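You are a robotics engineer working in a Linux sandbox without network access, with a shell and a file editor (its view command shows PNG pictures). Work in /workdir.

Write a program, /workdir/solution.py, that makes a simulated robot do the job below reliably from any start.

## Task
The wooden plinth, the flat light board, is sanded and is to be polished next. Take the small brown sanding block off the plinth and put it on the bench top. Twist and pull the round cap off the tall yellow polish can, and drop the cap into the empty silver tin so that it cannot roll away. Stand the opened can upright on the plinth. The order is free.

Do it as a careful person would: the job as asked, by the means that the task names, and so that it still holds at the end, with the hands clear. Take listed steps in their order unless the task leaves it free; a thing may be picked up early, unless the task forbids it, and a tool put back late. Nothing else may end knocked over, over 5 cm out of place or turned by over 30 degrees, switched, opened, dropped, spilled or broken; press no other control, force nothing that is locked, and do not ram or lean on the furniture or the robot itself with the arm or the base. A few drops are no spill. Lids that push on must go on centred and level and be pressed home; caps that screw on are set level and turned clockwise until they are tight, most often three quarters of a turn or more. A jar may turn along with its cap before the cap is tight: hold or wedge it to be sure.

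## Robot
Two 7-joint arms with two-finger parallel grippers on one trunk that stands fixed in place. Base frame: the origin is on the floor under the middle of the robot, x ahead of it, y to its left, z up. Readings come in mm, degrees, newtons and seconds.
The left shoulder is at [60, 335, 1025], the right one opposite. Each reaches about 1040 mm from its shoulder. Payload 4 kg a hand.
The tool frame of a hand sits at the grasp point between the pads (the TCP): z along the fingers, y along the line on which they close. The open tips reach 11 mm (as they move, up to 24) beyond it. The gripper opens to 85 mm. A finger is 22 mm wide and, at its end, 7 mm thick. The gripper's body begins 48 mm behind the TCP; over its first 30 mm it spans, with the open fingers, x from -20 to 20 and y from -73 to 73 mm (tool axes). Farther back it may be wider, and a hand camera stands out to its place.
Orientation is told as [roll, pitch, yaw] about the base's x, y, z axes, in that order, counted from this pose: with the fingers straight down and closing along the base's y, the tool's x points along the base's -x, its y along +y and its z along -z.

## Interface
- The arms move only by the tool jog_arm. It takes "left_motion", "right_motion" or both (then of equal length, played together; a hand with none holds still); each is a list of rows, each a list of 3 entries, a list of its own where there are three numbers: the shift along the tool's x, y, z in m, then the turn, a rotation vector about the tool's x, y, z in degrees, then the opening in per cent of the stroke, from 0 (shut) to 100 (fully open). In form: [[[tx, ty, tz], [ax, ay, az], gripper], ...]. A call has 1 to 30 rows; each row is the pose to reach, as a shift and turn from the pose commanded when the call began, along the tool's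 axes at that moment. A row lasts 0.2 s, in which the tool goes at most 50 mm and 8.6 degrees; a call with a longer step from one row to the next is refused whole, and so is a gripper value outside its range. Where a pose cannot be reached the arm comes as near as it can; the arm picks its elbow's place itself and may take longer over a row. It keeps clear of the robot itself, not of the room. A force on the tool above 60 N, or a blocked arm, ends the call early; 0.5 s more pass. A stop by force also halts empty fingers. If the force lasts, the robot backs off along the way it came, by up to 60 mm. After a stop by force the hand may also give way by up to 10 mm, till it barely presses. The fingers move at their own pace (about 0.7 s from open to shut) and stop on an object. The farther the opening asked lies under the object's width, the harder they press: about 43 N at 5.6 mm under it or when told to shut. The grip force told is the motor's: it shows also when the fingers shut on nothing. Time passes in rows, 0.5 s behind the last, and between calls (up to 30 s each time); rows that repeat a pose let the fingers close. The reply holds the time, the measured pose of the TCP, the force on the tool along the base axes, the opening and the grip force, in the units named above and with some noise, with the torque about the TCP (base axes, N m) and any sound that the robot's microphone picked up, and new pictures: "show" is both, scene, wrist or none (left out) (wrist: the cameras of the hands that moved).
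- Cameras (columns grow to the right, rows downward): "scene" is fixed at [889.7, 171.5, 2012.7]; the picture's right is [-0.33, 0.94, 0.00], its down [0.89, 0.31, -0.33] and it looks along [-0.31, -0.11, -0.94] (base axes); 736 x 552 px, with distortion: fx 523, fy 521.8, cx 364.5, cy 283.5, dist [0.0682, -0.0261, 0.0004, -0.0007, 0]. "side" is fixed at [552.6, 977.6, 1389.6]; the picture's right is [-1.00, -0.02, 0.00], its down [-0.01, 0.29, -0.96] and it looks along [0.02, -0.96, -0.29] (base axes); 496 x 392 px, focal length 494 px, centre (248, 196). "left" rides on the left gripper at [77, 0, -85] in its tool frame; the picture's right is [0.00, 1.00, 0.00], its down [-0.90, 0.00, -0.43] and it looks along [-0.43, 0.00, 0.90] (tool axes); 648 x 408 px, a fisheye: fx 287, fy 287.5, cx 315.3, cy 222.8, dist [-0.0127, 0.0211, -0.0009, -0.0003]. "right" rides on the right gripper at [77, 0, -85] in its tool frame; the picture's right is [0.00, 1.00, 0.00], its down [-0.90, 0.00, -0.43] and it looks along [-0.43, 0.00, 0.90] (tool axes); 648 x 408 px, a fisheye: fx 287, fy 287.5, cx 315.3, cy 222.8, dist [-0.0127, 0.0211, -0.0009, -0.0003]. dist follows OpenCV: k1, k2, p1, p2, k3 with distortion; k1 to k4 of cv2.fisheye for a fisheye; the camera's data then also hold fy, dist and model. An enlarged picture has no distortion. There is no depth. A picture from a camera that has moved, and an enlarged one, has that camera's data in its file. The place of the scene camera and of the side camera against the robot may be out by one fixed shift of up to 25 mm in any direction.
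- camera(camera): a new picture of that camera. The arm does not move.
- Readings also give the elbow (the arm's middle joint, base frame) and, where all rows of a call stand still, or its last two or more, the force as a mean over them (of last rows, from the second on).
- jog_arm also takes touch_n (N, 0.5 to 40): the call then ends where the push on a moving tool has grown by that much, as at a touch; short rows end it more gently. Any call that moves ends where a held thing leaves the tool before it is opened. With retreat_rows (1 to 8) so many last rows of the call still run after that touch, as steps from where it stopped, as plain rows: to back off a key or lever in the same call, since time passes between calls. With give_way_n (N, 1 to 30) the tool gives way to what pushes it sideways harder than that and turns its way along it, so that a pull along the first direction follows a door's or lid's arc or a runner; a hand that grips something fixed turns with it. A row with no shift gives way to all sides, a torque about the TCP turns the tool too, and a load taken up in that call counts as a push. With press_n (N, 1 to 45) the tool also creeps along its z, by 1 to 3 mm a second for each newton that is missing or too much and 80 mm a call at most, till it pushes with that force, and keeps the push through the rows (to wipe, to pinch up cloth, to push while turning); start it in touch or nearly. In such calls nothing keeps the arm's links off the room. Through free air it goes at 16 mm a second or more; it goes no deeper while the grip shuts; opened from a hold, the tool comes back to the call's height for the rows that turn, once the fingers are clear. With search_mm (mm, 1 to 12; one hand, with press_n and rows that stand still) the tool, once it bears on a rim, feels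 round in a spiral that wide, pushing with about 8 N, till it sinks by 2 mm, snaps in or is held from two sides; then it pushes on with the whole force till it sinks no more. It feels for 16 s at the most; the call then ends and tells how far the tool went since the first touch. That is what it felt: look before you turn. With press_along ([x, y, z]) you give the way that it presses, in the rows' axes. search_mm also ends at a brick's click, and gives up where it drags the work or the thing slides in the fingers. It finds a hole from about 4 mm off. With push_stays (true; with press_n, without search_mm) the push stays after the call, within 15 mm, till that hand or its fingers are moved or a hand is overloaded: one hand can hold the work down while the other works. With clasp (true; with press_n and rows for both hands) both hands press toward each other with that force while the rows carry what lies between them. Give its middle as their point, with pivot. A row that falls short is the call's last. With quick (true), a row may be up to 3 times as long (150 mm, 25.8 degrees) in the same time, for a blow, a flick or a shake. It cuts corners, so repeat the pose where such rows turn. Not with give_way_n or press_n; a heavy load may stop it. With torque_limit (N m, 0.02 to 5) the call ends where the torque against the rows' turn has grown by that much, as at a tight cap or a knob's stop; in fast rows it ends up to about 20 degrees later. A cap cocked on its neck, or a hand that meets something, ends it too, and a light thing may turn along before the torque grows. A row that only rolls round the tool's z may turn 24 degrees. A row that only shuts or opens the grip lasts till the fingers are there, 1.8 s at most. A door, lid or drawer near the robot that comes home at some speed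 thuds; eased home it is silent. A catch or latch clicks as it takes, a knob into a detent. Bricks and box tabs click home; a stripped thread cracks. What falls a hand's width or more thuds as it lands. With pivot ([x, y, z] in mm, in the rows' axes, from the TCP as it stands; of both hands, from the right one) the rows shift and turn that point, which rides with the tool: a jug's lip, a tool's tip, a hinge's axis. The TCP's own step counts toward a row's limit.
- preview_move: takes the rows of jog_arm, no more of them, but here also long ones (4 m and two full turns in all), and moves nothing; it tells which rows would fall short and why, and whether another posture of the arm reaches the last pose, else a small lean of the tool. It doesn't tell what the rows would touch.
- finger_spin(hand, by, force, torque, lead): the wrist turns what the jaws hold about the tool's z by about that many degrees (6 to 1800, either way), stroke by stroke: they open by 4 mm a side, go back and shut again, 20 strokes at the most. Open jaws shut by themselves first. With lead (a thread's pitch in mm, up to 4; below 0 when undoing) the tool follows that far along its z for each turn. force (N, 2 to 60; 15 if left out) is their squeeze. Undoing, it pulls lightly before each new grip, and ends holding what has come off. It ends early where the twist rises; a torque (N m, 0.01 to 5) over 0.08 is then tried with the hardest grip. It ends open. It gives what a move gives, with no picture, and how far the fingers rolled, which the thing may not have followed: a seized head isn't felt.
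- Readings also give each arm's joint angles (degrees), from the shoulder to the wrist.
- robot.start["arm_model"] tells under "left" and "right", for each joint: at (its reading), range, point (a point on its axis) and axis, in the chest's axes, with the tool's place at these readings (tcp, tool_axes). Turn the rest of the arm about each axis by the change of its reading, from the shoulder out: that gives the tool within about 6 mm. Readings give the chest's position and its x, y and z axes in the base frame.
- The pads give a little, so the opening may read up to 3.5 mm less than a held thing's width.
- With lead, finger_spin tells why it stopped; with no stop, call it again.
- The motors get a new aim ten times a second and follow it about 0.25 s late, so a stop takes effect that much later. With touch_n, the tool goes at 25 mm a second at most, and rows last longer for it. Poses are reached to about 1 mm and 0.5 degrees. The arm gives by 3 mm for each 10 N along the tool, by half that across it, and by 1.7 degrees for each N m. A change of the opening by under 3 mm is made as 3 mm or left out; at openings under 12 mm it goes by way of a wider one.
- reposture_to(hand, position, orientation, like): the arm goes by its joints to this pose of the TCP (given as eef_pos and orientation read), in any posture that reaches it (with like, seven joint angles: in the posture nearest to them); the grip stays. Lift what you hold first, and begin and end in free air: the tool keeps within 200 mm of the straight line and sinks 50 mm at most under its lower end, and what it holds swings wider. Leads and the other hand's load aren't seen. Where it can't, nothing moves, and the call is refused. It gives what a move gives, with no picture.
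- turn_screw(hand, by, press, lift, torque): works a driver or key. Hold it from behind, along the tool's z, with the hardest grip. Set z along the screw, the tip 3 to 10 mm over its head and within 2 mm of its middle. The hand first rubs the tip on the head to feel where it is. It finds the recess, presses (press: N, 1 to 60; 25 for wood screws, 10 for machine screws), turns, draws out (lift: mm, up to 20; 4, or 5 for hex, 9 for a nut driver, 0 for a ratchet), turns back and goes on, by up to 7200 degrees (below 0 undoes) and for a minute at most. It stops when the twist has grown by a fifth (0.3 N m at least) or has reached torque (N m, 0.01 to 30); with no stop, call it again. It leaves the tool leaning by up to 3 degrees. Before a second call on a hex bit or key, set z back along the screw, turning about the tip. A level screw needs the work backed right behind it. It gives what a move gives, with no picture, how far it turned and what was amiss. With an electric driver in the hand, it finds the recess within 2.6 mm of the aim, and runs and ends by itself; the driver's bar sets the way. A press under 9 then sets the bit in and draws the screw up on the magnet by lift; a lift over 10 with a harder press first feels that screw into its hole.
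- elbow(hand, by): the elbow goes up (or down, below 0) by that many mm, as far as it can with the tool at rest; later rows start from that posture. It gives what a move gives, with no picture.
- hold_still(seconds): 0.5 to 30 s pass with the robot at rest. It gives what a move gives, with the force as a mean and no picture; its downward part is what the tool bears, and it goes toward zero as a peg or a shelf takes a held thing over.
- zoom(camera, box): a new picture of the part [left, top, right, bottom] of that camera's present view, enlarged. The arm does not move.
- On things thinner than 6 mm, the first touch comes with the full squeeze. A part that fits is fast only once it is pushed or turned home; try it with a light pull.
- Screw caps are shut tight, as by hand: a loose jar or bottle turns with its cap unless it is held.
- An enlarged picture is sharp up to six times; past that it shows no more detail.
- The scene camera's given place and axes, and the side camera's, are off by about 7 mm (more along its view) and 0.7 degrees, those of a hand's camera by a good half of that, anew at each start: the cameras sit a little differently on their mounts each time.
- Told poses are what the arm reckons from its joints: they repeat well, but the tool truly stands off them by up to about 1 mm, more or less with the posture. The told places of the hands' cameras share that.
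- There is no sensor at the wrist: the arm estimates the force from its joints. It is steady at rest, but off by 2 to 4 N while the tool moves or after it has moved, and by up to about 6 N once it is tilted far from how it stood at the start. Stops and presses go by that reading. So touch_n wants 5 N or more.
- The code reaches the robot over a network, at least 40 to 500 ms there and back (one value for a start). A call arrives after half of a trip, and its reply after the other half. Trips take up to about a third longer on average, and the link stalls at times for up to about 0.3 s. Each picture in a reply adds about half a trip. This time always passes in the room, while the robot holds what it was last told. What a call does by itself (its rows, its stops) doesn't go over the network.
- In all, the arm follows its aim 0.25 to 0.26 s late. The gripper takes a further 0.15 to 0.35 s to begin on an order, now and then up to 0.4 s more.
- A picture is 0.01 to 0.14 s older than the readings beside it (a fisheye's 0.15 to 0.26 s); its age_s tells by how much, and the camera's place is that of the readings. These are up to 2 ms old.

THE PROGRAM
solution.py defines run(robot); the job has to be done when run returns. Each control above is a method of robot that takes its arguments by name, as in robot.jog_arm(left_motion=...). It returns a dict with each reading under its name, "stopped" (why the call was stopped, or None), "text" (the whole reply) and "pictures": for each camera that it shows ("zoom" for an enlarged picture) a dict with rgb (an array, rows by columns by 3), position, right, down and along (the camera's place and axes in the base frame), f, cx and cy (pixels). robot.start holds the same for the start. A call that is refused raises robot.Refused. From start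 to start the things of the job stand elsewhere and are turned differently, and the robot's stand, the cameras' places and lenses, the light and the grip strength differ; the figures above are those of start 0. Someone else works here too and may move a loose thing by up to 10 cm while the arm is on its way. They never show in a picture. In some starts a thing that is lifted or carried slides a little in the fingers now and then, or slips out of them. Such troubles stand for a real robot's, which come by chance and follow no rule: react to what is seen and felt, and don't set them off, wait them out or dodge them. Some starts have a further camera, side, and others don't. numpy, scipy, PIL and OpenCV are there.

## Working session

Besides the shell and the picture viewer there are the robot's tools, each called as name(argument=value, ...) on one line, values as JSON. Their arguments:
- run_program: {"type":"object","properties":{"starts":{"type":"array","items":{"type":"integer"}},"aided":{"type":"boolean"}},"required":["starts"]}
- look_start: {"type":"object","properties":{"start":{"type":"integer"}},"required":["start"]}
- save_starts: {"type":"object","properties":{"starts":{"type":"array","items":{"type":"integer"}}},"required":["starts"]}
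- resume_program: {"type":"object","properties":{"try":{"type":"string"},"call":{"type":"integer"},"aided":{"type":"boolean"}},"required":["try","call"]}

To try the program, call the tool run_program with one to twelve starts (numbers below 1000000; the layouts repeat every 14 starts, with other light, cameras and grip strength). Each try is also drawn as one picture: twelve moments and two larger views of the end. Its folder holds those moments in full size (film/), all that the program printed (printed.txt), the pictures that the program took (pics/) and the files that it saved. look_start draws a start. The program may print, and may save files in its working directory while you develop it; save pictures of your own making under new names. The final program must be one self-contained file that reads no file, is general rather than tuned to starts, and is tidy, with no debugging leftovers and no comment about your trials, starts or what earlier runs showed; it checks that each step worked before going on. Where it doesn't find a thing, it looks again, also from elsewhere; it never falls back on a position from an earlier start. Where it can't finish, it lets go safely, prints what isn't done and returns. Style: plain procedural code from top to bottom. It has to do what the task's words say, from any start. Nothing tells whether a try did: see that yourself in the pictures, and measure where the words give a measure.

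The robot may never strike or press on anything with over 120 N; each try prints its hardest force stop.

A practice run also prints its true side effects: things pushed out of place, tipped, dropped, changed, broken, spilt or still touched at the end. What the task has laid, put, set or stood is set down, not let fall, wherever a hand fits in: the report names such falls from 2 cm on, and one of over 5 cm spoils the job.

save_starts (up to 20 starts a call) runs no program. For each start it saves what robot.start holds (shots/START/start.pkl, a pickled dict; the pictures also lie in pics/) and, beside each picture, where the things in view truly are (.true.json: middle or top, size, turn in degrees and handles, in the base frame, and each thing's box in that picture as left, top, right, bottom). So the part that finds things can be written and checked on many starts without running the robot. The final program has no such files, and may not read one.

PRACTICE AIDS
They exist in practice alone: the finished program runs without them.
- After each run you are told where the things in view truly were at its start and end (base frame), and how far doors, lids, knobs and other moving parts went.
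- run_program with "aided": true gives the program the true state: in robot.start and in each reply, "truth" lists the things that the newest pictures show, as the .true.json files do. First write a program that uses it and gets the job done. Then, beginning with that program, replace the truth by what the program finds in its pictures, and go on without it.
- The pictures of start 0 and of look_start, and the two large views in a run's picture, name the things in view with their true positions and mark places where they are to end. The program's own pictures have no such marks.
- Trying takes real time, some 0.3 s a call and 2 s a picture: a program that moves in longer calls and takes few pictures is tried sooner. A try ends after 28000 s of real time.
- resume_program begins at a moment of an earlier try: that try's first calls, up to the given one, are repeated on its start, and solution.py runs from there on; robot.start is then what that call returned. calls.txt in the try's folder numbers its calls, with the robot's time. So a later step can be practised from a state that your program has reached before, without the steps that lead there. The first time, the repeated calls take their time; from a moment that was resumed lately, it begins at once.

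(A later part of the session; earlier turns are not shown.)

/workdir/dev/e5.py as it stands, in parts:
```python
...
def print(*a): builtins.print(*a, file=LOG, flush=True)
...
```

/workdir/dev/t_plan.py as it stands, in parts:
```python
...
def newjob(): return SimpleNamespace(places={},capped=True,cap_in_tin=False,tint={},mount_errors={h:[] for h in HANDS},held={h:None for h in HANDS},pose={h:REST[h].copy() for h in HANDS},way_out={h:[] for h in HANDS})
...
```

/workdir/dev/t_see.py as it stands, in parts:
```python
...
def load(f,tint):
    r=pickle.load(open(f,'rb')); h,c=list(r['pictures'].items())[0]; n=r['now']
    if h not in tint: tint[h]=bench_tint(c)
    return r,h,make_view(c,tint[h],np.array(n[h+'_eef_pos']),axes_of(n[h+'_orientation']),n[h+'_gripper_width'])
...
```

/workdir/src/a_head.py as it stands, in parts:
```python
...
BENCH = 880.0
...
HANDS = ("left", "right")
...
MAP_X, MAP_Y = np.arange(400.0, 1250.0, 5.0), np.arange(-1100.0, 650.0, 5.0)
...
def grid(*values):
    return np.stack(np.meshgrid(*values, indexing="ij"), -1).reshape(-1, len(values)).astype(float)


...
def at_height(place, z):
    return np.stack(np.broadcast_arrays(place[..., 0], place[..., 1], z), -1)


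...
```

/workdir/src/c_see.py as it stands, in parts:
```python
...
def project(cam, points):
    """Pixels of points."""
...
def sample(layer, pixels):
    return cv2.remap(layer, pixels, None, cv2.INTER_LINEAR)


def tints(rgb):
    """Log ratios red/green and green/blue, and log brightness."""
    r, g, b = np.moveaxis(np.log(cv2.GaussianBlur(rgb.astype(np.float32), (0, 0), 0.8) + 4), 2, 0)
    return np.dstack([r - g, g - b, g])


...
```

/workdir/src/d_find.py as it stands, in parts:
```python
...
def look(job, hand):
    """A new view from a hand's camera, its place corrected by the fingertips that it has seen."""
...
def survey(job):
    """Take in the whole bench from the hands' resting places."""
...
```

```bash
cd /workdir && cat src/d_find.py src/e_plan.py; cat dev/t_plan.py dev/x_survey.py
```

```text
# ---------------------------------------------------------------- finding things

def other(hand):
    return HANDS[1 - HANDS.index(hand)]


def look(job, hand):
    """A new view from a hand's camera, its place corrected by the fingertips that it has seen."""
    cam = dict(job.robot.camera(camera=hand)["pictures"][hand])
    tcp, axes = measured(job, hand)
    if hand not in job.tint:
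        job.tint[hand] = bench_tint(cam)
    errors = job.mount_errors[hand]
    if width(job, hand) > 83 and len(errors) < 5:
        error, quality = mount_error(cam, tcp, axes)
        if quality > 0.5:
            errors.append(error)
    if errors:
        cam["position"] = cam["position"] + axes @ np.median(errors, 0)
    view = make_view(cam, job.tint[hand], tcp, axes, width(job, hand))
    hide(view, *arm_balls(other(hand), job.pose[other(hand)]))
    if job.held[hand] == "cap":
        hide(view, tcp[None] + 15 * UP, np.array([30.0]))
    return view


def see(job, views, name, near=None, least=0.0):
    """Note the thing's place from the view that shows it best; tells whether any does."""
    found = []
    for view in views:
        if name == "cap":
            view = dict(view, clear=view["clear"].copy())
            hide(view, at_height(job.places["can"], support(job, job.places["can"]) + np.arange(0, 180, 20)),
                 np.full(9, CAN_RADIUS + 4))
        place, quality = locate(job, view, name, near)
        distance = length(at_height(place, BENCH) - view["position"])
        if quality > max(LEAST_MATCH[name], least) and (name != "block" or distance < 560):
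            found.append((quality - distance / 2500, place))
    if found:
        job.places[name] = max(found, key=lambda entry: entry[0])[1]
    return bool(found)


def find(job, name, likely=()):
    """Look for a thing from close above: first at the likely places, then along the whole bench."""
    for spot in list(likely) + list(grid([760], [200, -50, -300, -550])):
        hand = "left" if spot[1] > -160 else "right"
        heading = bearing(hand, spot) / 2
        pose = poses_at(spot[:2] - 120 * level(heading)[:2], TRAVEL_HEIGHT, heading, 40.0)
        while reach_left(hand, pose) < 0:
            pose[:2] -= 10 * level(bearing(hand, pose))[:2]
        withdraw(job, other(hand))
        move(job, hand, pose)
        views = [look(job, hand)]
        if see(job, views, name, np.r_[spot[:2], 0], 0.6) or see(job, views, name):
            return
    raise Trouble(f"the {name} is nowhere to be seen")


def map_bench(job, views):
    """Note the bench's edges, and how far each spot on it is from things that are no part of the job."""
    points = at_height(grid(MAP_X, MAP_Y), BENCH).reshape(len(MAP_X), len(MAP_Y), 3)
    seen, wood, strange = [], [], []
    for view in views:
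        pixels = project(view, points)
        seen.append(sample(view["clear"], pixels) > 0.5)
        wood.append(seen[-1] & (sample(view["wood"] + view["orange"], pixels) > 0.5))
        strange.append(~seen[-1] | (cv2.blur(sample(view["grey"], pixels), (3, 3)) > 0.3))
    wood = np.any(wood, 0)
    rows = np.flatnonzero(wood[:, (MAP_Y > -500) & (MAP_Y < 250)].mean(1) > 0.6)
    columns = np.flatnonzero(wood[(MAP_X > 620) & (MAP_X < 1000)].mean(0) > 0.25)
    if len(rows) < 40 or len(columns) < 100:
        raise Trouble("the bench is not to be seen")
    job.bench = np.array([[MAP_X[rows[0]], MAP_Y[columns[0]]], [MAP_X[rows[-1]], MAP_Y[columns[-1]]]])
    clutter = np.all(strange, 0) & np.any(seen, 0) & (from_edge(job, points) > 15)
    for name, radius in (("tin", 90), ("can", 55)):
        clutter &= length(points[..., :2] - job.places[name][:2]) > radius
    clutter = cv2.morphologyEx(clutter.astype(np.uint8), cv2.MORPH_OPEN, np.ones((8, 8)))
    job.clutter = 5 * cv2.distanceTransform(1 - clutter, cv2.DIST_L2, 5) - 25


def survey(job):
    """Take in the whole bench from the hands' resting places."""
    views = [look(job, hand) for hand in HANDS]
    if job.capped and "can" in job.places:
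        job.capped = looks_capped(job, views)
    for name in ("plinth", "can") + (() if job.cap_in_tin else ("tin",)):
        if not see(job, views, name):
            find(job, name, [job.places[name]] if name in job.places else [])
    map_bench(job, views)


def looks_capped(job, views):
    quality = {}
    for capped in (True, False):
        trial = SimpleNamespace(places=job.places, capped=capped)
        quality[capped] = max(locate(trial, view, "can")[1] for view in views)
    return quality[True] + 0.05 > quality[False]


def cap_seen_in_tin(job, view):
    """Whether a view from above the tin shows the cap's yellow in it."""
    spots = grid(*[np.arange(-40, 41, 4)] * 2)
    points = at_height(job.places["tin"][:2] + spots[length(spots) < 42], BENCH + CAP_HEIGHT)
    return sample(view["yellow"] * (1 - view["hollow"]), project(view, points[None])).mean() > 0.12


# ---------------------------------------------------------------- planning

def from_edge(job, points):
    """How far points lie within the bench's edges."""
    return np.minimum(points[..., :2] - job.bench[0], job.bench[1] - points[..., :2]).min(-1)


def reach_left(hand, poses):
    wrist = poses[..., :3] - WRIST_TO_TCP * tool_axes(poses)[..., 2]
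    return WRIST_REACH - length(wrist - SHOULDER[hand])


def gap(job, points, skip=()):
    """How far points are from the things on the bench. Heights are known well, so they count as more."""
    row = np.clip(np.searchsorted(MAP_X, points[..., 0]), 0, len(MAP_X) - 1)
    column = np.clip(np.searchsorted(MAP_Y, points[..., 1]), 0, len(MAP_Y) - 1)
    shapes = [(job.clutter[row, column], CLUTTER_TOP)]
    for name, place in job.places.items():
        if name in skip:
            continue
        foot = BENCH if name == "plinth" else support(job, place)
        if name in ("plinth", "block"):
            size = PLINTH if name == "plinth" else BLOCK
            shapes.append((outside(place, size, points), foot + size[2]))
        else:
            radius, height = {"can": (CAN_RADIUS, CAN_HEIGHT), "tin": (TIN_RADIUS, TIN_HEIGHT),
                              "cap": (CAN_RADIUS + 8, CAP_HEIGHT + 5)}[name]
            shapes.append((length(points[..., :2] - place[:2]) - radius, foot + height))
    return np.min([np.hypot(np.maximum(side, 0), np.maximum(points[..., 2] - top + 12, 0)) for side, top in shapes], 0)


def filled(ways, count):
    """Ways with more poses put in between their stops."""
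    share = np.linspace(0, 1, count + 1)[1:, None]
    legs = [ways[:, n, None] * (1 - share) + ways[:, n + 1, None] * share for n in range(ways.shape[1] - 1)]
    return np.concatenate([ways[:, :1]] + legs, 1)


def room(job, hand, ways, skip=()):
    """The least room that the arm has along each way; below 0 also where it does not reach."""
    centres, radii = arm_balls(hand, ways)
    least = (gap(job, centres, skip) - radii).min((1, 2))
    if job.held[other(hand)]:
        for centre, radius in zip(*arm_balls(other(hand), job.pose[other(hand)])):
            least = np.minimum(least, (length(centres - centre) - radii - radius + 8).min((1, 2)))
    return np.where(reach_left(hand, ways).min(1) < 0, -100, least)


def way_in(grasps):
    """The stops on the way to each grasp: level for a flat hand, else along the fingers."""
    slope = poses_at(grasps, 0, grasps[:, 3], np.where(grasps[:, 4] < 28, 0, grasps[:, 4]))
    ways = np.repeat(grasps[:, None], 6, 1)
    ways[..., :3] -= np.array([170, 135, 100, 70, 45, 0])[:, None] * tool_axes(slope)[:, None, :, 2]
    ways[:, 0, 2] = np.maximum(ways[:, 0, 2], TRAVEL_HEIGHT)
    return ways


def choose(ways, rooms, cost, what):
    """The way that has enough room and best combines more room with a low cost."""
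    if not np.any(rooms > LEAST_ROOM):
        raise Trouble(f"there is no room to {what}")
    return ways[np.where(rooms > LEAST_ROOM, np.minimum(rooms, 35) - cost, -np.inf).argmax()]


def plan_pick(job, hand, name):
    """The way to the block, across its width, or to the loose cap; as steep as reach and room allow."""
    place = job.places[name]
    headings = (place[2] + 90) % 180 - np.array([270, 90, -90]) if name == "block" else np.arange(-80, 81, 10)
    heading, dip = grid(headings, np.arange(30, 76, 5)).T
    ways = way_in(poses_at(place, support(job, place) + (BLOCK_SEAT if name == "block" else CAP_SEAT), heading, dip))
    swing = np.abs(heading - bearing(hand, place))
    rooms = np.where(swing < 110, room(job, hand, filled(ways, 3), (name,)), -100)
    return choose(ways, rooms, 0.2 * np.abs(dip - 55) + 0.1 * swing, f"take the {name}")


def plan_can(job):
    """The left hand's way to the can: low down from the side, or else high up, over its neighbours."""
    place = job.places["can"]
    swing, high = grid(np.arange(-60, 61, 5), [0, 1]).T
    ways = way_in(poses_at(place, support(job, place) + np.where(high, HIGH_SEAT, LOW_SEAT),
                           bearing("left", place) + swing, 15 + 10 * high))
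    return choose(ways, room(job, "left", filled(ways, 3), ("can",)), 0.15 * np.abs(swing) + 25 * high, "take the can")


def twist_ways(place, headings, dips):
    """The right hand's ways to the cap on the can, with the twist and the pull added."""
    ways = way_in(poses_at(place, BENCH + CAN_HEIGHT - CAP_HEIGHT + CAP_SEAT, headings, dips))
    twisted = ways[:, -1:] + np.array([0, 0, 0, TWIST + 10, 0])
    return np.concatenate([ways, twisted, raised(twisted, 60)], 1)


def plan_twist(job):
    place = job.places["can"]
    swing, dip = grid(np.arange(-70, 11, 5), np.arange(45, 66, 5)).T
    ways = twist_ways(place, bearing("right", place) + swing, dip)
    rooms = room(job, "right", filled(ways, 3), ("can",))
    return choose(ways, rooms, 0.15 * np.abs(swing + 25) + 0.3 * np.abs(dip - 52), "twist the cap")[:-2]


def plan_tin(job, hand):
    """The way that brings the held cap into the tin's mouth."""
    place, now = job.places["tin"], job.pose[hand]
    swing, dip = grid(np.arange(-60, 61, 10), now[4] - np.arange(0, 31, 5)).T
    heading = bearing(hand, place) + swing
    ways = np.repeat(poses_at(place, BENCH + TIN_HEIGHT + 22, heading, dip)[:, None], 4, 1)
    ways[..., 2] += [115, 105, 50, 0]
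    ways[:, 0, :3] -= 75 * level(heading)
    start = np.tile(now, (len(ways), 1, 1))
    rooms = np.minimum(room(job, hand, filled(np.concatenate([start, ways], 1), 5)[:, 1:], ("tin",)),
                       np.where(dip > 24, 100, -100))
    return choose(ways, rooms, 0.1 * np.abs(swing) + 0.4 * (now[4] - dip), "bring the cap to the tin")


def plan_carry(job, hand, goals, cost, skip):
    """The stops that take the held thing, at the hand's present height, to one of the goals.

    Each goal is tried straight and by detours. The thing counts as if it had slid down to the bench.
    """
    now, name = job.pose[hand], job.held[hand]
    detours = np.pad(grid(*[np.arange(-200, 201, 50)] * 2), ((0, 0), (0, 3)))
    rated = []
    for index in np.argsort(cost)[:150]:
        goal = poses_at(goals[index], now[2], *goals[index, 3:])
        ways = np.stack(np.broadcast_arrays(now, (now + goal) / 2 + detours, goal), 1)
        path = filled(ways, 8)
        load = np.minimum(gap(job, at_height(path, BENCH), skip + (name,)), from_edge(job, path))
        load -= 50 if name == "block" else CAN_RADIUS
        rooms = np.minimum(room(job, hand, path[:, 1:], (name,)), load[:, 1:].min(1))
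        travel = length(np.diff(ways[..., :2], axis=1)).sum(1)
        merit = np.where(rooms > LEAST_ROOM, np.minimum(rooms, 35) - 0.1 * travel - cost[index], -np.inf)
        if np.isfinite(merit.max()):
            rated.append((merit.max(), ways[merit.argmax(), 1:]))
        if len(rated) == 8:
            break
    if not rated:
        raise Trouble(f"there is no room to carry the {name}")
    return max(rated, key=lambda entry: entry[0])[1]


def plan_bench(job, hand):
    """The carry to a free spot on the bench, well away from its ends and from the can's way to the plinth."""
    now, name = job.pose[hand], job.held[hand]
    spots = grid(np.arange(500, 1050, 25), np.arange(job.bench[0, 1] + 300, job.bench[1, 1] - 300, 25))
    spots = spots[length(spots - now[:2]) < 450]
    goals = np.concatenate([poses_at(spots, BENCH + BLOCK_SEAT, now[3] + turn, now[4]) for turn in (0, -20, 20)])
    ends = at_height(goals, BENCH)[:, None] + np.array([[-25], [25]]) * level(goals[:, 3])[:, None]
    free = np.minimum(gap(job, ends, (name,)), from_edge(job, ends)).min(1) - 40
    rooms = np.minimum(free, room(job, hand, filled(way_in(goals), 2), (name,)))
    lane = np.linspace(job.places["can"][:2], job.places["plinth"][:2], 12)
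    off_lane = length(goals[:, None, :2] - lane).min(1)
    cost = 0.1 * np.abs(goals[:, 3] - now[3]) - np.minimum(rooms, 35) - 0.15 * np.minimum(off_lane, 200)
    cost += 0.05 * length(goals[:, :2] - now[:2])
    return plan_carry(job, hand, goals[rooms > LEAST_ROOM], cost[rooms > LEAST_ROOM], ("plinth",))


def lever(place):
    """The right arm pulls the harder, the nearer to its shoulder the can stands."""
    return length(place[..., :2] - SHOULDER["right"][:2])


def plan_work_spot(job):
    """The carry to a spot near the right shoulder where both hands have room at the can."""
    spots = grid(np.arange(500, 720, 20), np.arange(-420, 80, 20))
    free = np.minimum(gap(job, at_height(spots, BENCH), ("can",)), from_edge(job, spots)) - CAN_RADIUS
    spots = spots[(free > 30) & (lever(spots) < 680) & (length(spots - job.places["tin"][:2]) > 140)]
    swing = np.repeat([-30, -15, 0, 15], len(spots))
    spots = np.tile(spots, (4, 1))
    goals = poses_at(spots, BENCH + LOW_SEAT, bearing("left", spots) + swing, 15)
    twists = twist_ways(spots, bearing("right", spots) - 30, 55)
    rooms = np.minimum(room(job, "left", filled(way_in(goals), 2), ("can",)),
                       (gap(job, arm_balls("right", twists)[0], ("can",)) - arm_balls("right", twists)[1]).min((1, 2)))
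    cost = 0.3 * lever(spots) + 0.15 * np.abs(swing) - np.minimum(rooms, 35)
    goals[:, 4] = job.pose["left"][4]
    return plan_carry(job, "left", goals[rooms > LEAST_ROOM + 8], cost[rooms > LEAST_ROOM + 8], ())


def plan_plinth(job):
    """The carry to the plinth's middle."""
    place, swing = job.places["plinth"], np.arange(-45, 46, 5)
    goals = poses_at(place, BENCH + PLINTH[2] + LOW_SEAT, bearing("left", place) + swing, job.pose["left"][4])
    rooms = room(job, "left", filled(way_in(goals), 2), ("can",))
    cost = 0.15 * np.abs(swing) - np.minimum(rooms, 35)
    return plan_carry(job, "left", goals[rooms > LEAST_ROOM], cost[rooms > LEAST_ROOM], ("plinth",))
import pickle,sys,glob,time
for f in ('a_head','b_arm','c_see','d_find','e_plan'): exec(open(f'src/{f}.py').read())
def newjob(): return SimpleNamespace(places={},capped=True,cap_in_tin=False,tint={},mount_errors={h:[] for h in HANDS},held={h:None for h in HANDS},pose={h:REST[h].copy() for h in HANDS},way_out={h:[] for h in HANDS})
N={'furniture polish can':'can','quench tin':'tin','wooden plinth':'plinth','small sanding block':'block'}
def draw(job,views,marks=()):
    P=at_height(grid(MAP_X,MAP_Y),BENCH).reshape(len(MAP_X),len(MAP_Y),3)
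    im=np.maximum(*[sample(v['rgb'],project(v,P)) for v in views])[...,::-1].copy()
    im[(job.clutter<0)]//=2; im[job.clutter<-24]=(0,0,255)
    im=cv2.resize(im,None,fx=2,fy=2)
    px=lambda p:(int((p[1]-MAP_Y[0])/2.5),int((p[0]-MAP_X[0])/2.5))
    cv2.rectangle(im,px(job.bench[0]),px(job.bench[1]),(0,255,0))
    for way,col in marks:
        cv2.polylines(im,[np.array([px(p) for p in way])],False,col,1); cv2.circle(im,px(way[-1]),5,col,1)
    return im[::-1,::-1]
def dry(job):
    marks=[]; o=''; t0=time.time()
    r=lambda w:np.round(w).astype(int).tolist()
    try:
        for hand in HANDS:
            try: way=plan_pick(job,hand,'block'); break
            except Trouble as e: o+=f'({hand} no) '
        o+=f'blk {r(way[-1])} '; job.pose[hand]=raised(way[-1],15); job.held[hand]='block'
        w=plan_bench(job,hand); o+=f'-> {r(w[-1,[0,1,3]])} '; marks.append((np.vstack([way[-1],w]),(255,0,0))); job.places['block']=w[-1,[0,1,3]]; job.held[hand]=None; job.pose[hand]=REST[hand]
        for k in range(2):
            way=plan_can(job); o+=f'can {r(way[-1])} '; marks.append((way,(0,255,255))); job.pose['left']=way[-1]; job.held['left']='can'
            high=way[-1,2]>1000
            if high or lever(way[-1])>620:
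                job.pose['left']=raised(way[-1],15); w=plan_work_spot(job); o+=f'-> {r(w[-1,[0,1,3]])} L{lever(w[-1]):.0f} '; marks.append((np.vstack([way[-1],w]),(0,128,255)))
                job.pose['left']=raised(w[-1],-15); job.places['can']=np.r_[w[-1,:2],0]
            if not high: break
        way=plan_twist(job); o+=f'tw {r(way[-1,3:])} '; marks.append((way,(255,0,255)))
        job.pose['right']=way[-1]+[0,0,60,50,0]; job.held['right']='cap'; job.capped=False
        way=plan_tin(job,'right'); o+=f'tin {r(way[-1,3:])} '; marks.append((way,(255,0,255))); job.held['right']=None
        way=plan_can(job); job.pose['left']=raised(way[-1],45)
        w=plan_plinth(job); o+=f'pl {r(w[-1,3:])}'; marks.append((np.vstack([way[-1],w]),(255,255,255)))
    except Trouble as e: o+=' TROUBLE '+str(e)
    return o+f' {time.time()-t0:.1f}s',marks
if __name__=='__main__':
  ims=[]
  for f in sorted(glob.glob('runs/007_start*/survey.pkl')):
    d=pickle.load(open(f,'rb')); job=newjob(); job.readings=d['now']
    job.robot=SimpleNamespace(camera=lambda camera:dict(pictures=d['pictures']))
    views=[look(job,h) for h in HANDS]
    T={N[k]:np.r_[t['centre'][:2],0] for k,t in d['truth'].items() if k in N}
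    o=f[9:16]
    for n in ('plinth','can','tin'):
        see(job,views,n); o+=f' {n} {(job.places[n]-T[n]).round()} '+str([round(locate(job,v,n)[1],2) for v in views])
    job.capped=False; o+=' open '+str([round(locate(job,v,'can')[1],2) for v in views]); job.capped=True
    map_bench(job,views); print(o,job.bench.ravel(),d['truth']['side bench top']['top'][:2])
    job.places['block']=T['block']
    o,marks=dry(job); print('    ',o); ims.append(draw(job,views,marks))
  while len(ims)%2: ims.append(ims[0]*0)
  cv2.imwrite('view/a.png',np.vstack([np.hstack(ims[i:i+2]) for i in range(0,len(ims),2)]))

import pickle
def run(robot):
    job = SimpleNamespace(robot=robot, readings=robot.start, told={}, pose={}, opening={h: OPEN for h in HANDS})
    for h in HANDS:
        go_home(job, h); print(h, job.readings[h + '_joint angles'], job.readings['clock'], job.readings[h+'_eef_pos'])
    out = dict(now={k: v for k, v in job.readings.items() if k != 'pictures'}, pictures={}, truth={t['name']: t for t in robot.start.get('truth', [])})
    for h in HANDS:
        r = robot.camera(camera=h); out['pictures'][h] = r['pictures'][h]
        out['truth'].update({t['name']: t for t in r.get('truth', [])})
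    pickle.dump(out, open('survey.pkl', 'wb'))
```

```bash
cd /workdir && python3 dev/t_plan.py && python3 - <<'E'
import pickle,cv2,numpy as np,glob
ims=[]
for f in sorted(glob.glob('runs/007_start*/survey.pkl'))[:4]:
    d=pickle.load(open(f,'rb'))
    ims.append(np.hstack([d['pictures'][h]['rgb'] for h in ('left','right')]))
cv2.imwrite('view/b.png',np.vstack(ims)[...,::-1])
E
```

```text
start12 plinth [0. 0. 0.] [0.93, 0.72] can [2. 3. 0.] [0.73, 0.81] tin [ 5. -2.  0.] [0.51, 0.68] open [0.65, 0.62] [ 510. -980. 1215.  550.] [888.0, -320.0]
     blk [870, 212, 928, 0, 55] -> [625, 195, 0] can [669, -16, 950, -30, 15] -> [580, -260, -49] L525 tw [-62, 55] tin [4, 40] pl [6, 15] 0.3s
start13 plinth [4. 1. 0.] [0.96, 0.82] can [-5. -5.  0.] [0.73, 0.75] tin [-6. -5.  0.] [0.62, 0.56] open [0.57, 0.65] [  490. -1015.  1160.   610.] [838.0, -370.0]
     blk [785, 50, 928, 0, 55] -> [875, 210, 0] can [751, -328, 1030, -59, 25] -> [560, -420, -41] L507 can [560, -420, 950, -46, 15] tw [-65, 55] tin [-1, 55]  TROUBLE there is no room to carry the can 0.3s
start14 plinth [0. 0. 0.] [0.95, 0.84] can [-4.  4.  0.] [0.8, 0.73] tin [ 0. -3.  0.] [0.56, 0.59] open [0.67, 0.65] [  490. -1005.  1245.   600.] [838.0, -370.0]
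     blk [820, 110, 928, 0, 55] -> [600, 170, 20] can [564, -168, 950, -45, 15] tw [-52, 55] tin [5, 50] pl [-11, 15] 0.2s
start15 plinth [ 1. -0.  0.] [0.85, 0.63] can [-7.  3.  0.] [0.76, 0.76] tin [-4.  4.  0.] [0.62, 0.53] open [0.68, 0.7] [ 485. -955. 1245.  555.] [838.0, -320.0]
     blk [820, 231, 928, 0, 55] -> [650, 70, 0] can [838, 109, 950, -11, 15] -> [560, -320, -38] L500 tw [-58, 55] tin [11, 55] pl [7, 15] 0.3s
start16 plinth [ 6. -5.  0.] [0.9, 0.91] can [4. 9. 0.] [0.77, 0.87] tin [1. 2. 0.] [0.63, 0.73] open [0.57, 0.65] [  485. -1000.  1245.   555.] [838.0, -320.0]
     blk [820, -6, 928, 0, 50] -> [775, 175, 0] can [839, -221, 950, -31, 15] -> [560, -300, -52] L501 tw [-66, 55] tin [-15, 55] pl [-24, 15] 0.3s
start18 plinth [8. 2. 0.] [0.9, 0.59] can [ 8. -5.  0.] [0.82, 0.79] tin [  2. -11.   0.] [0.82, 0.64] open [0.62, 0.66] [ 470. -980. 1245.  560.] [788.0, -320.0]
     blk [770, 214, 928, 0, 55] -> [575, 70, 0] can [750, 51, 950, 33, 15] -> [540, -140, -45] L518 tw [-48, 55] tin [-23, 55] pl [1, 15] 0.3s
start20 plinth [2. 8. 1.] [0.89, 0.61] can [4. 5. 0.] [0.82, 0.75] tin [-3.  3.  0.] [0.43, 0.58] open [0.63, 0.62] [  485. -1005.  1245.   610.] [838.0, -370.0]
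     blk [820, 105, 928, 0, 55] -> [600, 145, 0] can [663, -43, 950, -32, 15] -> [560, -260, -50] L506 tw [-61, 55] tin [13, 55] pl [-11, 15] 0.3s
```

View /workdir/view/b.png

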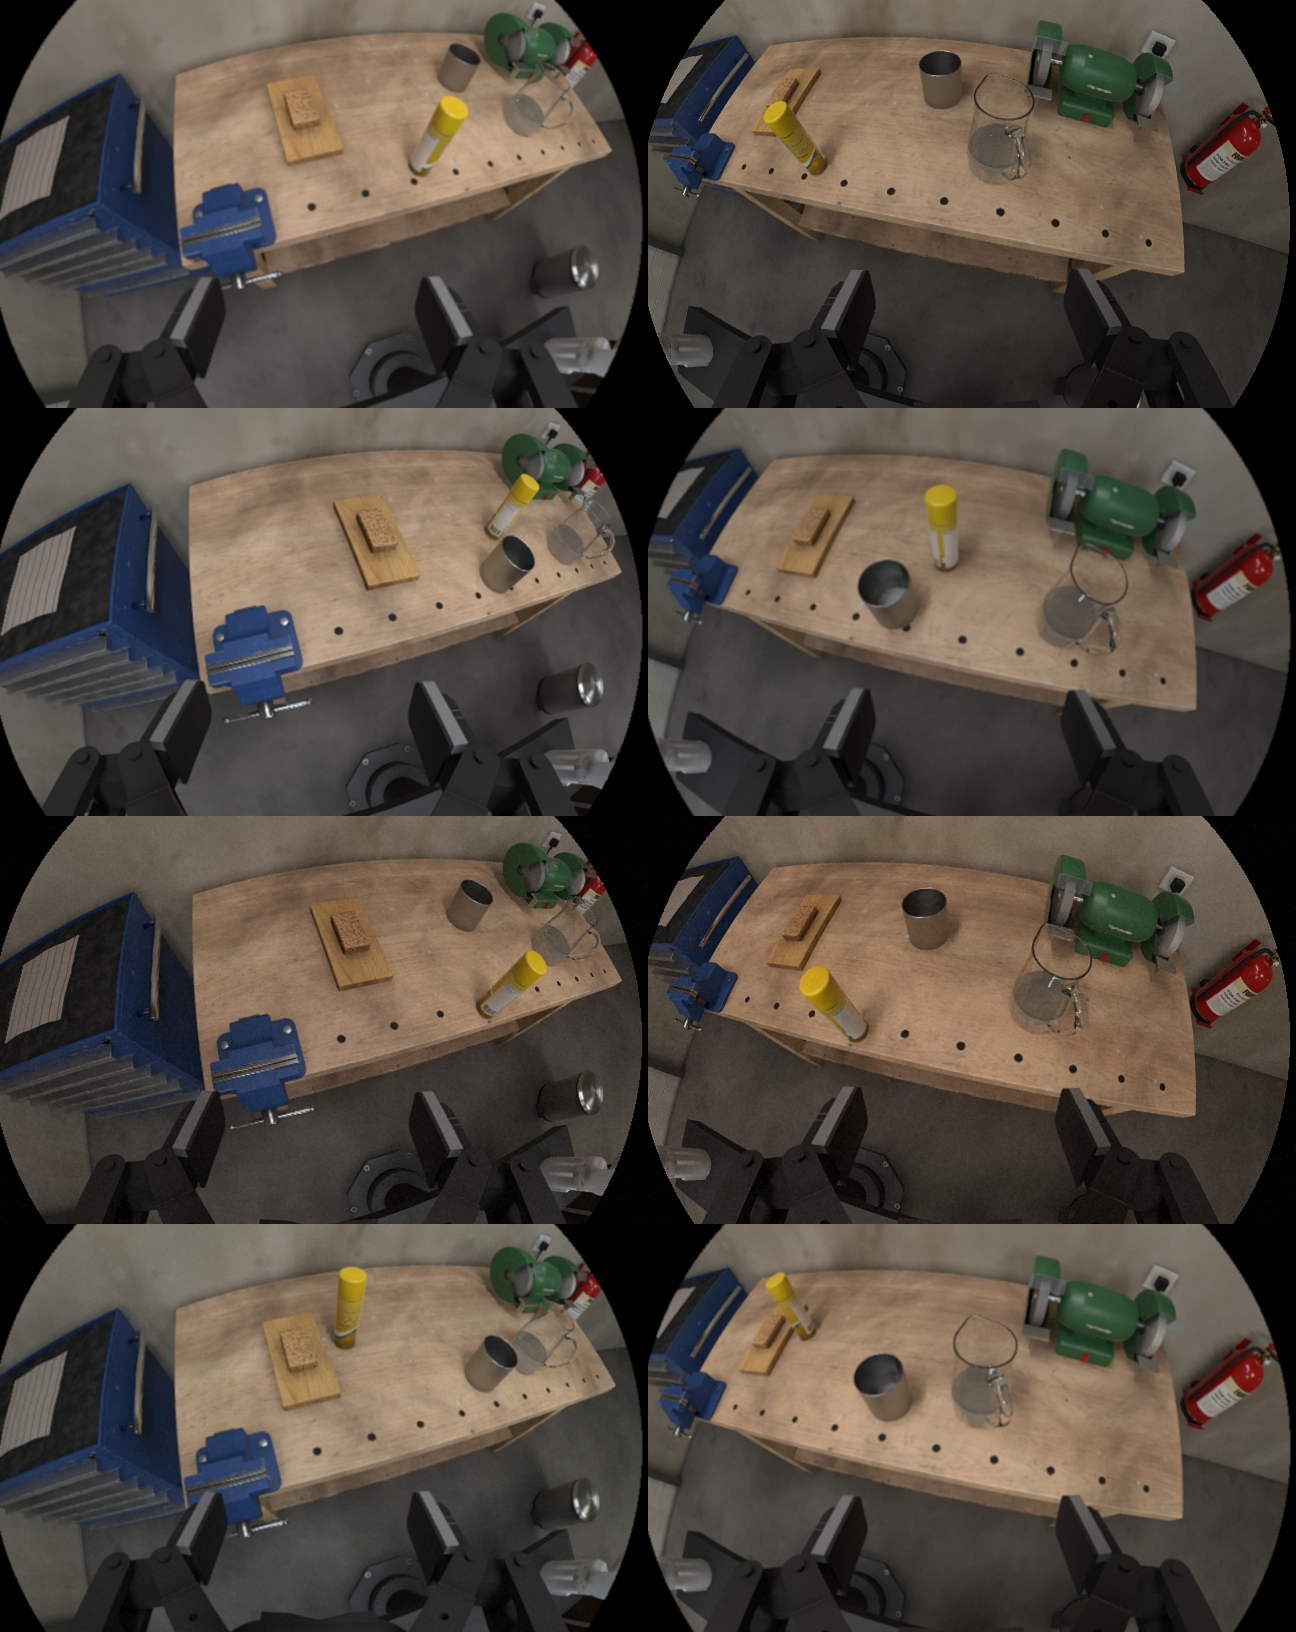

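View /workdir/view/a.png

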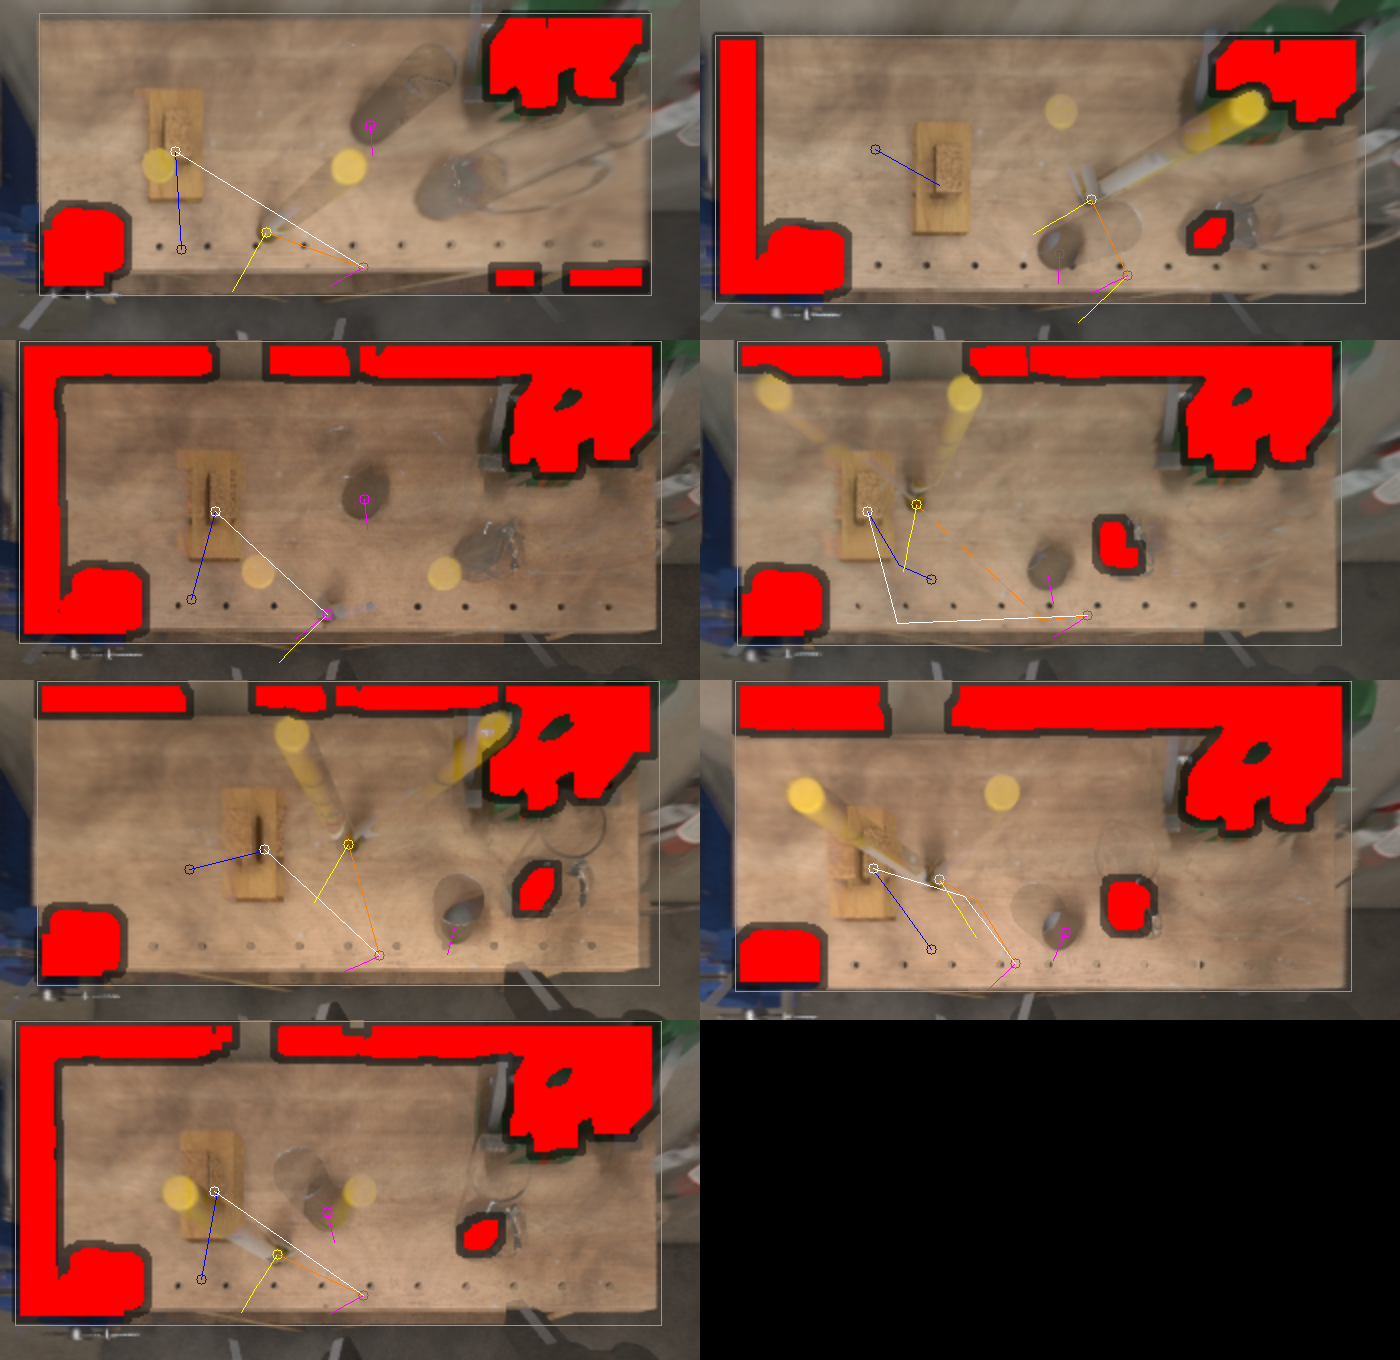

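```bash
cd /workdir && cat > dev/t_map.py <<'E'
import sys; sys.path.insert(0,'dev')
from t_plan import *
ims=[]
for f in sorted(glob.glob('runs/007_start*/survey.pkl')):
    d=pickle.load(open(f,'rb')); job=newjob(); job.readings=d['now']
    job.robot=SimpleNamespace(camera=lambda camera:dict(pictures=d['pictures']))
    views=[look(job,h) for h in HANDS]
    P=at_height(grid(MAP_X,MAP_Y),BENCH).reshape(len(MAP_X),len(MAP_Y),3)
    row=[]
    for h,v in zip(HANDS,views):
        t=sample(tints(v['rgb'])-job.tint[h],project(v,P))
        c=sample(v['clear'],project(v,P))
        g=np.clip((-t[...,0]-t[...,1])/0.3,0,1)*c
        row.append(cv2.applyColorMap((g*255).astype(np.uint8),cv2.COLORMAP_JET)[::-1,::-1])
        sel=(MAP_Y>-500)&(MAP_Y<250)
        if f[14:16] in('12','13','18'):
            print(f[9:16],h,d['truth']['side bench top']['top'][0]-304)
            k=np.arange(10,40,2)
            print(' x',MAP_X[k].astype(int)); print(' l',np.median(t[:,sel,2],1)[k].round(2)); print(' r',np.median(t[:,sel,0],1)[k].round(2)); print(' w',np.median(t[:,sel,1],1)[k].round(2))
    ims.append(np.hstack(row))
    print({k:np.round(t.get('centre',t.get('top'))).tolist() for k,t in d['truth'].items() if 'jug' in k}, [t.get('size') for k,t in d['truth'].items() if 'jug' in k])
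cv2.imwrite('view/a.png',cv2.resize(np.vstack(ims),None,fx=1.4,fy=1.4))
E
python3 dev/t_map.py
```

```text
start12 left 584.0
 x [450 460 470 480 490 500 510 520 530 540 550 560 570 580 590]
 l [-0.66 -0.68 -0.7  -0.72 -0.73 -0.73 -0.64 -0.4  -0.4  -0.41 -0.43 -0.42
 -0.09  0.13  0.14]
 r [-0.13 -0.13 -0.13 -0.13 -0.13 -0.13 -0.04  0.02  0.02  0.03  0.03  0.03
 -0.   -0.02 -0.01]
 w [-0.15 -0.15 -0.15 -0.15 -0.15 -0.15 -0.05 -0.01 -0.01 -0.    0.    0.01
 -0.02 -0.03 -0.01]
start12 right 584.0
 x [450 460 470 480 490 500 510 520 530 540 550 560 570 580 590]
 l [-0.69 -0.71 -0.73 -0.76 -0.78 -0.8  -0.69 -0.43 -0.42 -0.46 -0.5  -0.52
 -0.11  0.09  0.13]
 r [-0.14 -0.14 -0.14 -0.14 -0.13 -0.13 -0.06  0.02  0.02  0.02  0.03  0.03
 -0.   -0.02 -0.01]
 w [-0.16 -0.16 -0.16 -0.16 -0.15 -0.15 -0.06 -0.01 -0.01  0.    0.    0.01
 -0.02 -0.04 -0.02]
{} []
start13 left 534.0
 x [450 460 470 480 490 500 510 520 530 540 550 560 570 580 590]
 l [-0.65 -0.67 -0.68 -0.7  -0.42 -0.38 -0.39 -0.08  0.16  0.16  0.17  0.17
  0.17  0.17  0.17]
 r [-0.14 -0.14 -0.14 -0.14 -0.02  0.01  0.02 -0.01 -0.03 -0.01 -0.01 -0.01
 -0.01 -0.02 -0.02]
 w [-0.16 -0.16 -0.16 -0.15 -0.04 -0.01 -0.   -0.02 -0.05 -0.02 -0.02 -0.02
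 -0.02 -0.02 -0.02]
start13 right 534.0
 x [450 460 470 480 490 500 510 520 530 540 550 560 570 580 590]
 l [-0.63 -0.66 -0.68 -0.7  -0.47 -0.41 -0.38 -0.07  0.19  0.18  0.19  0.18
  0.17  0.15  0.17]
 r [-0.16 -0.15 -0.15 -0.14 -0.04 -0.    0.   -0.01 -0.03 -0.02 -0.02 -0.02
 -0.02 -0.01 -0.02]
 w [-0.17 -0.17 -0.16 -0.15 -0.05 -0.02 -0.02 -0.02 -0.05 -0.03 -0.02 -0.02
 -0.02 -0.02 -0.02]
{} []
{} []
{'water jug': [678.0, -429.0, 985.0]} [[175.0, 119.0, 210.0]]
{} []
start18 left 484.0
 x [450 460 470 480 490 500 510 520 530 540 550 560 570 580 590]
 l [-0.69 -0.69 -0.44  0.16  0.17  0.18  0.18  0.18  0.18  0.19  0.2   0.21
  0.2   0.19  0.16]
 r [-0.14 -0.14 -0.04 -0.03 -0.02 -0.02 -0.02 -0.02 -0.02 -0.02 -0.02 -0.02
 -0.02 -0.02 -0.02]
 w [-0.14 -0.14 -0.06 -0.04 -0.02 -0.02 -0.02 -0.02 -0.02 -0.02 -0.02 -0.02
 -0.02 -0.02 -0.02]
start18 right 484.0
 x [450 460 470 480 490 500 510 520 530 540 550 560 570 580 590]
 l [-0.67 -0.67 -0.37  0.11  0.24  0.23  0.25  0.22  0.24  0.25  0.25  0.26
  0.25  0.23  0.21]
 r [-0.14 -0.13 -0.02 -0.02 -0.02 -0.02 -0.02 -0.02 -0.02 -0.02 -0.01 -0.02
 -0.02 -0.02 -0.01]
 w [-0.15 -0.14 -0.05 -0.03 -0.04 -0.03 -0.03 -0.03 -0.03 -0.04 -0.03 -0.03
 -0.03 -0.03 -0.02]
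{'water jug': [628.0, -446.0, 985.0]} [[175.0, 119.0, 210.0]]
{} []
```

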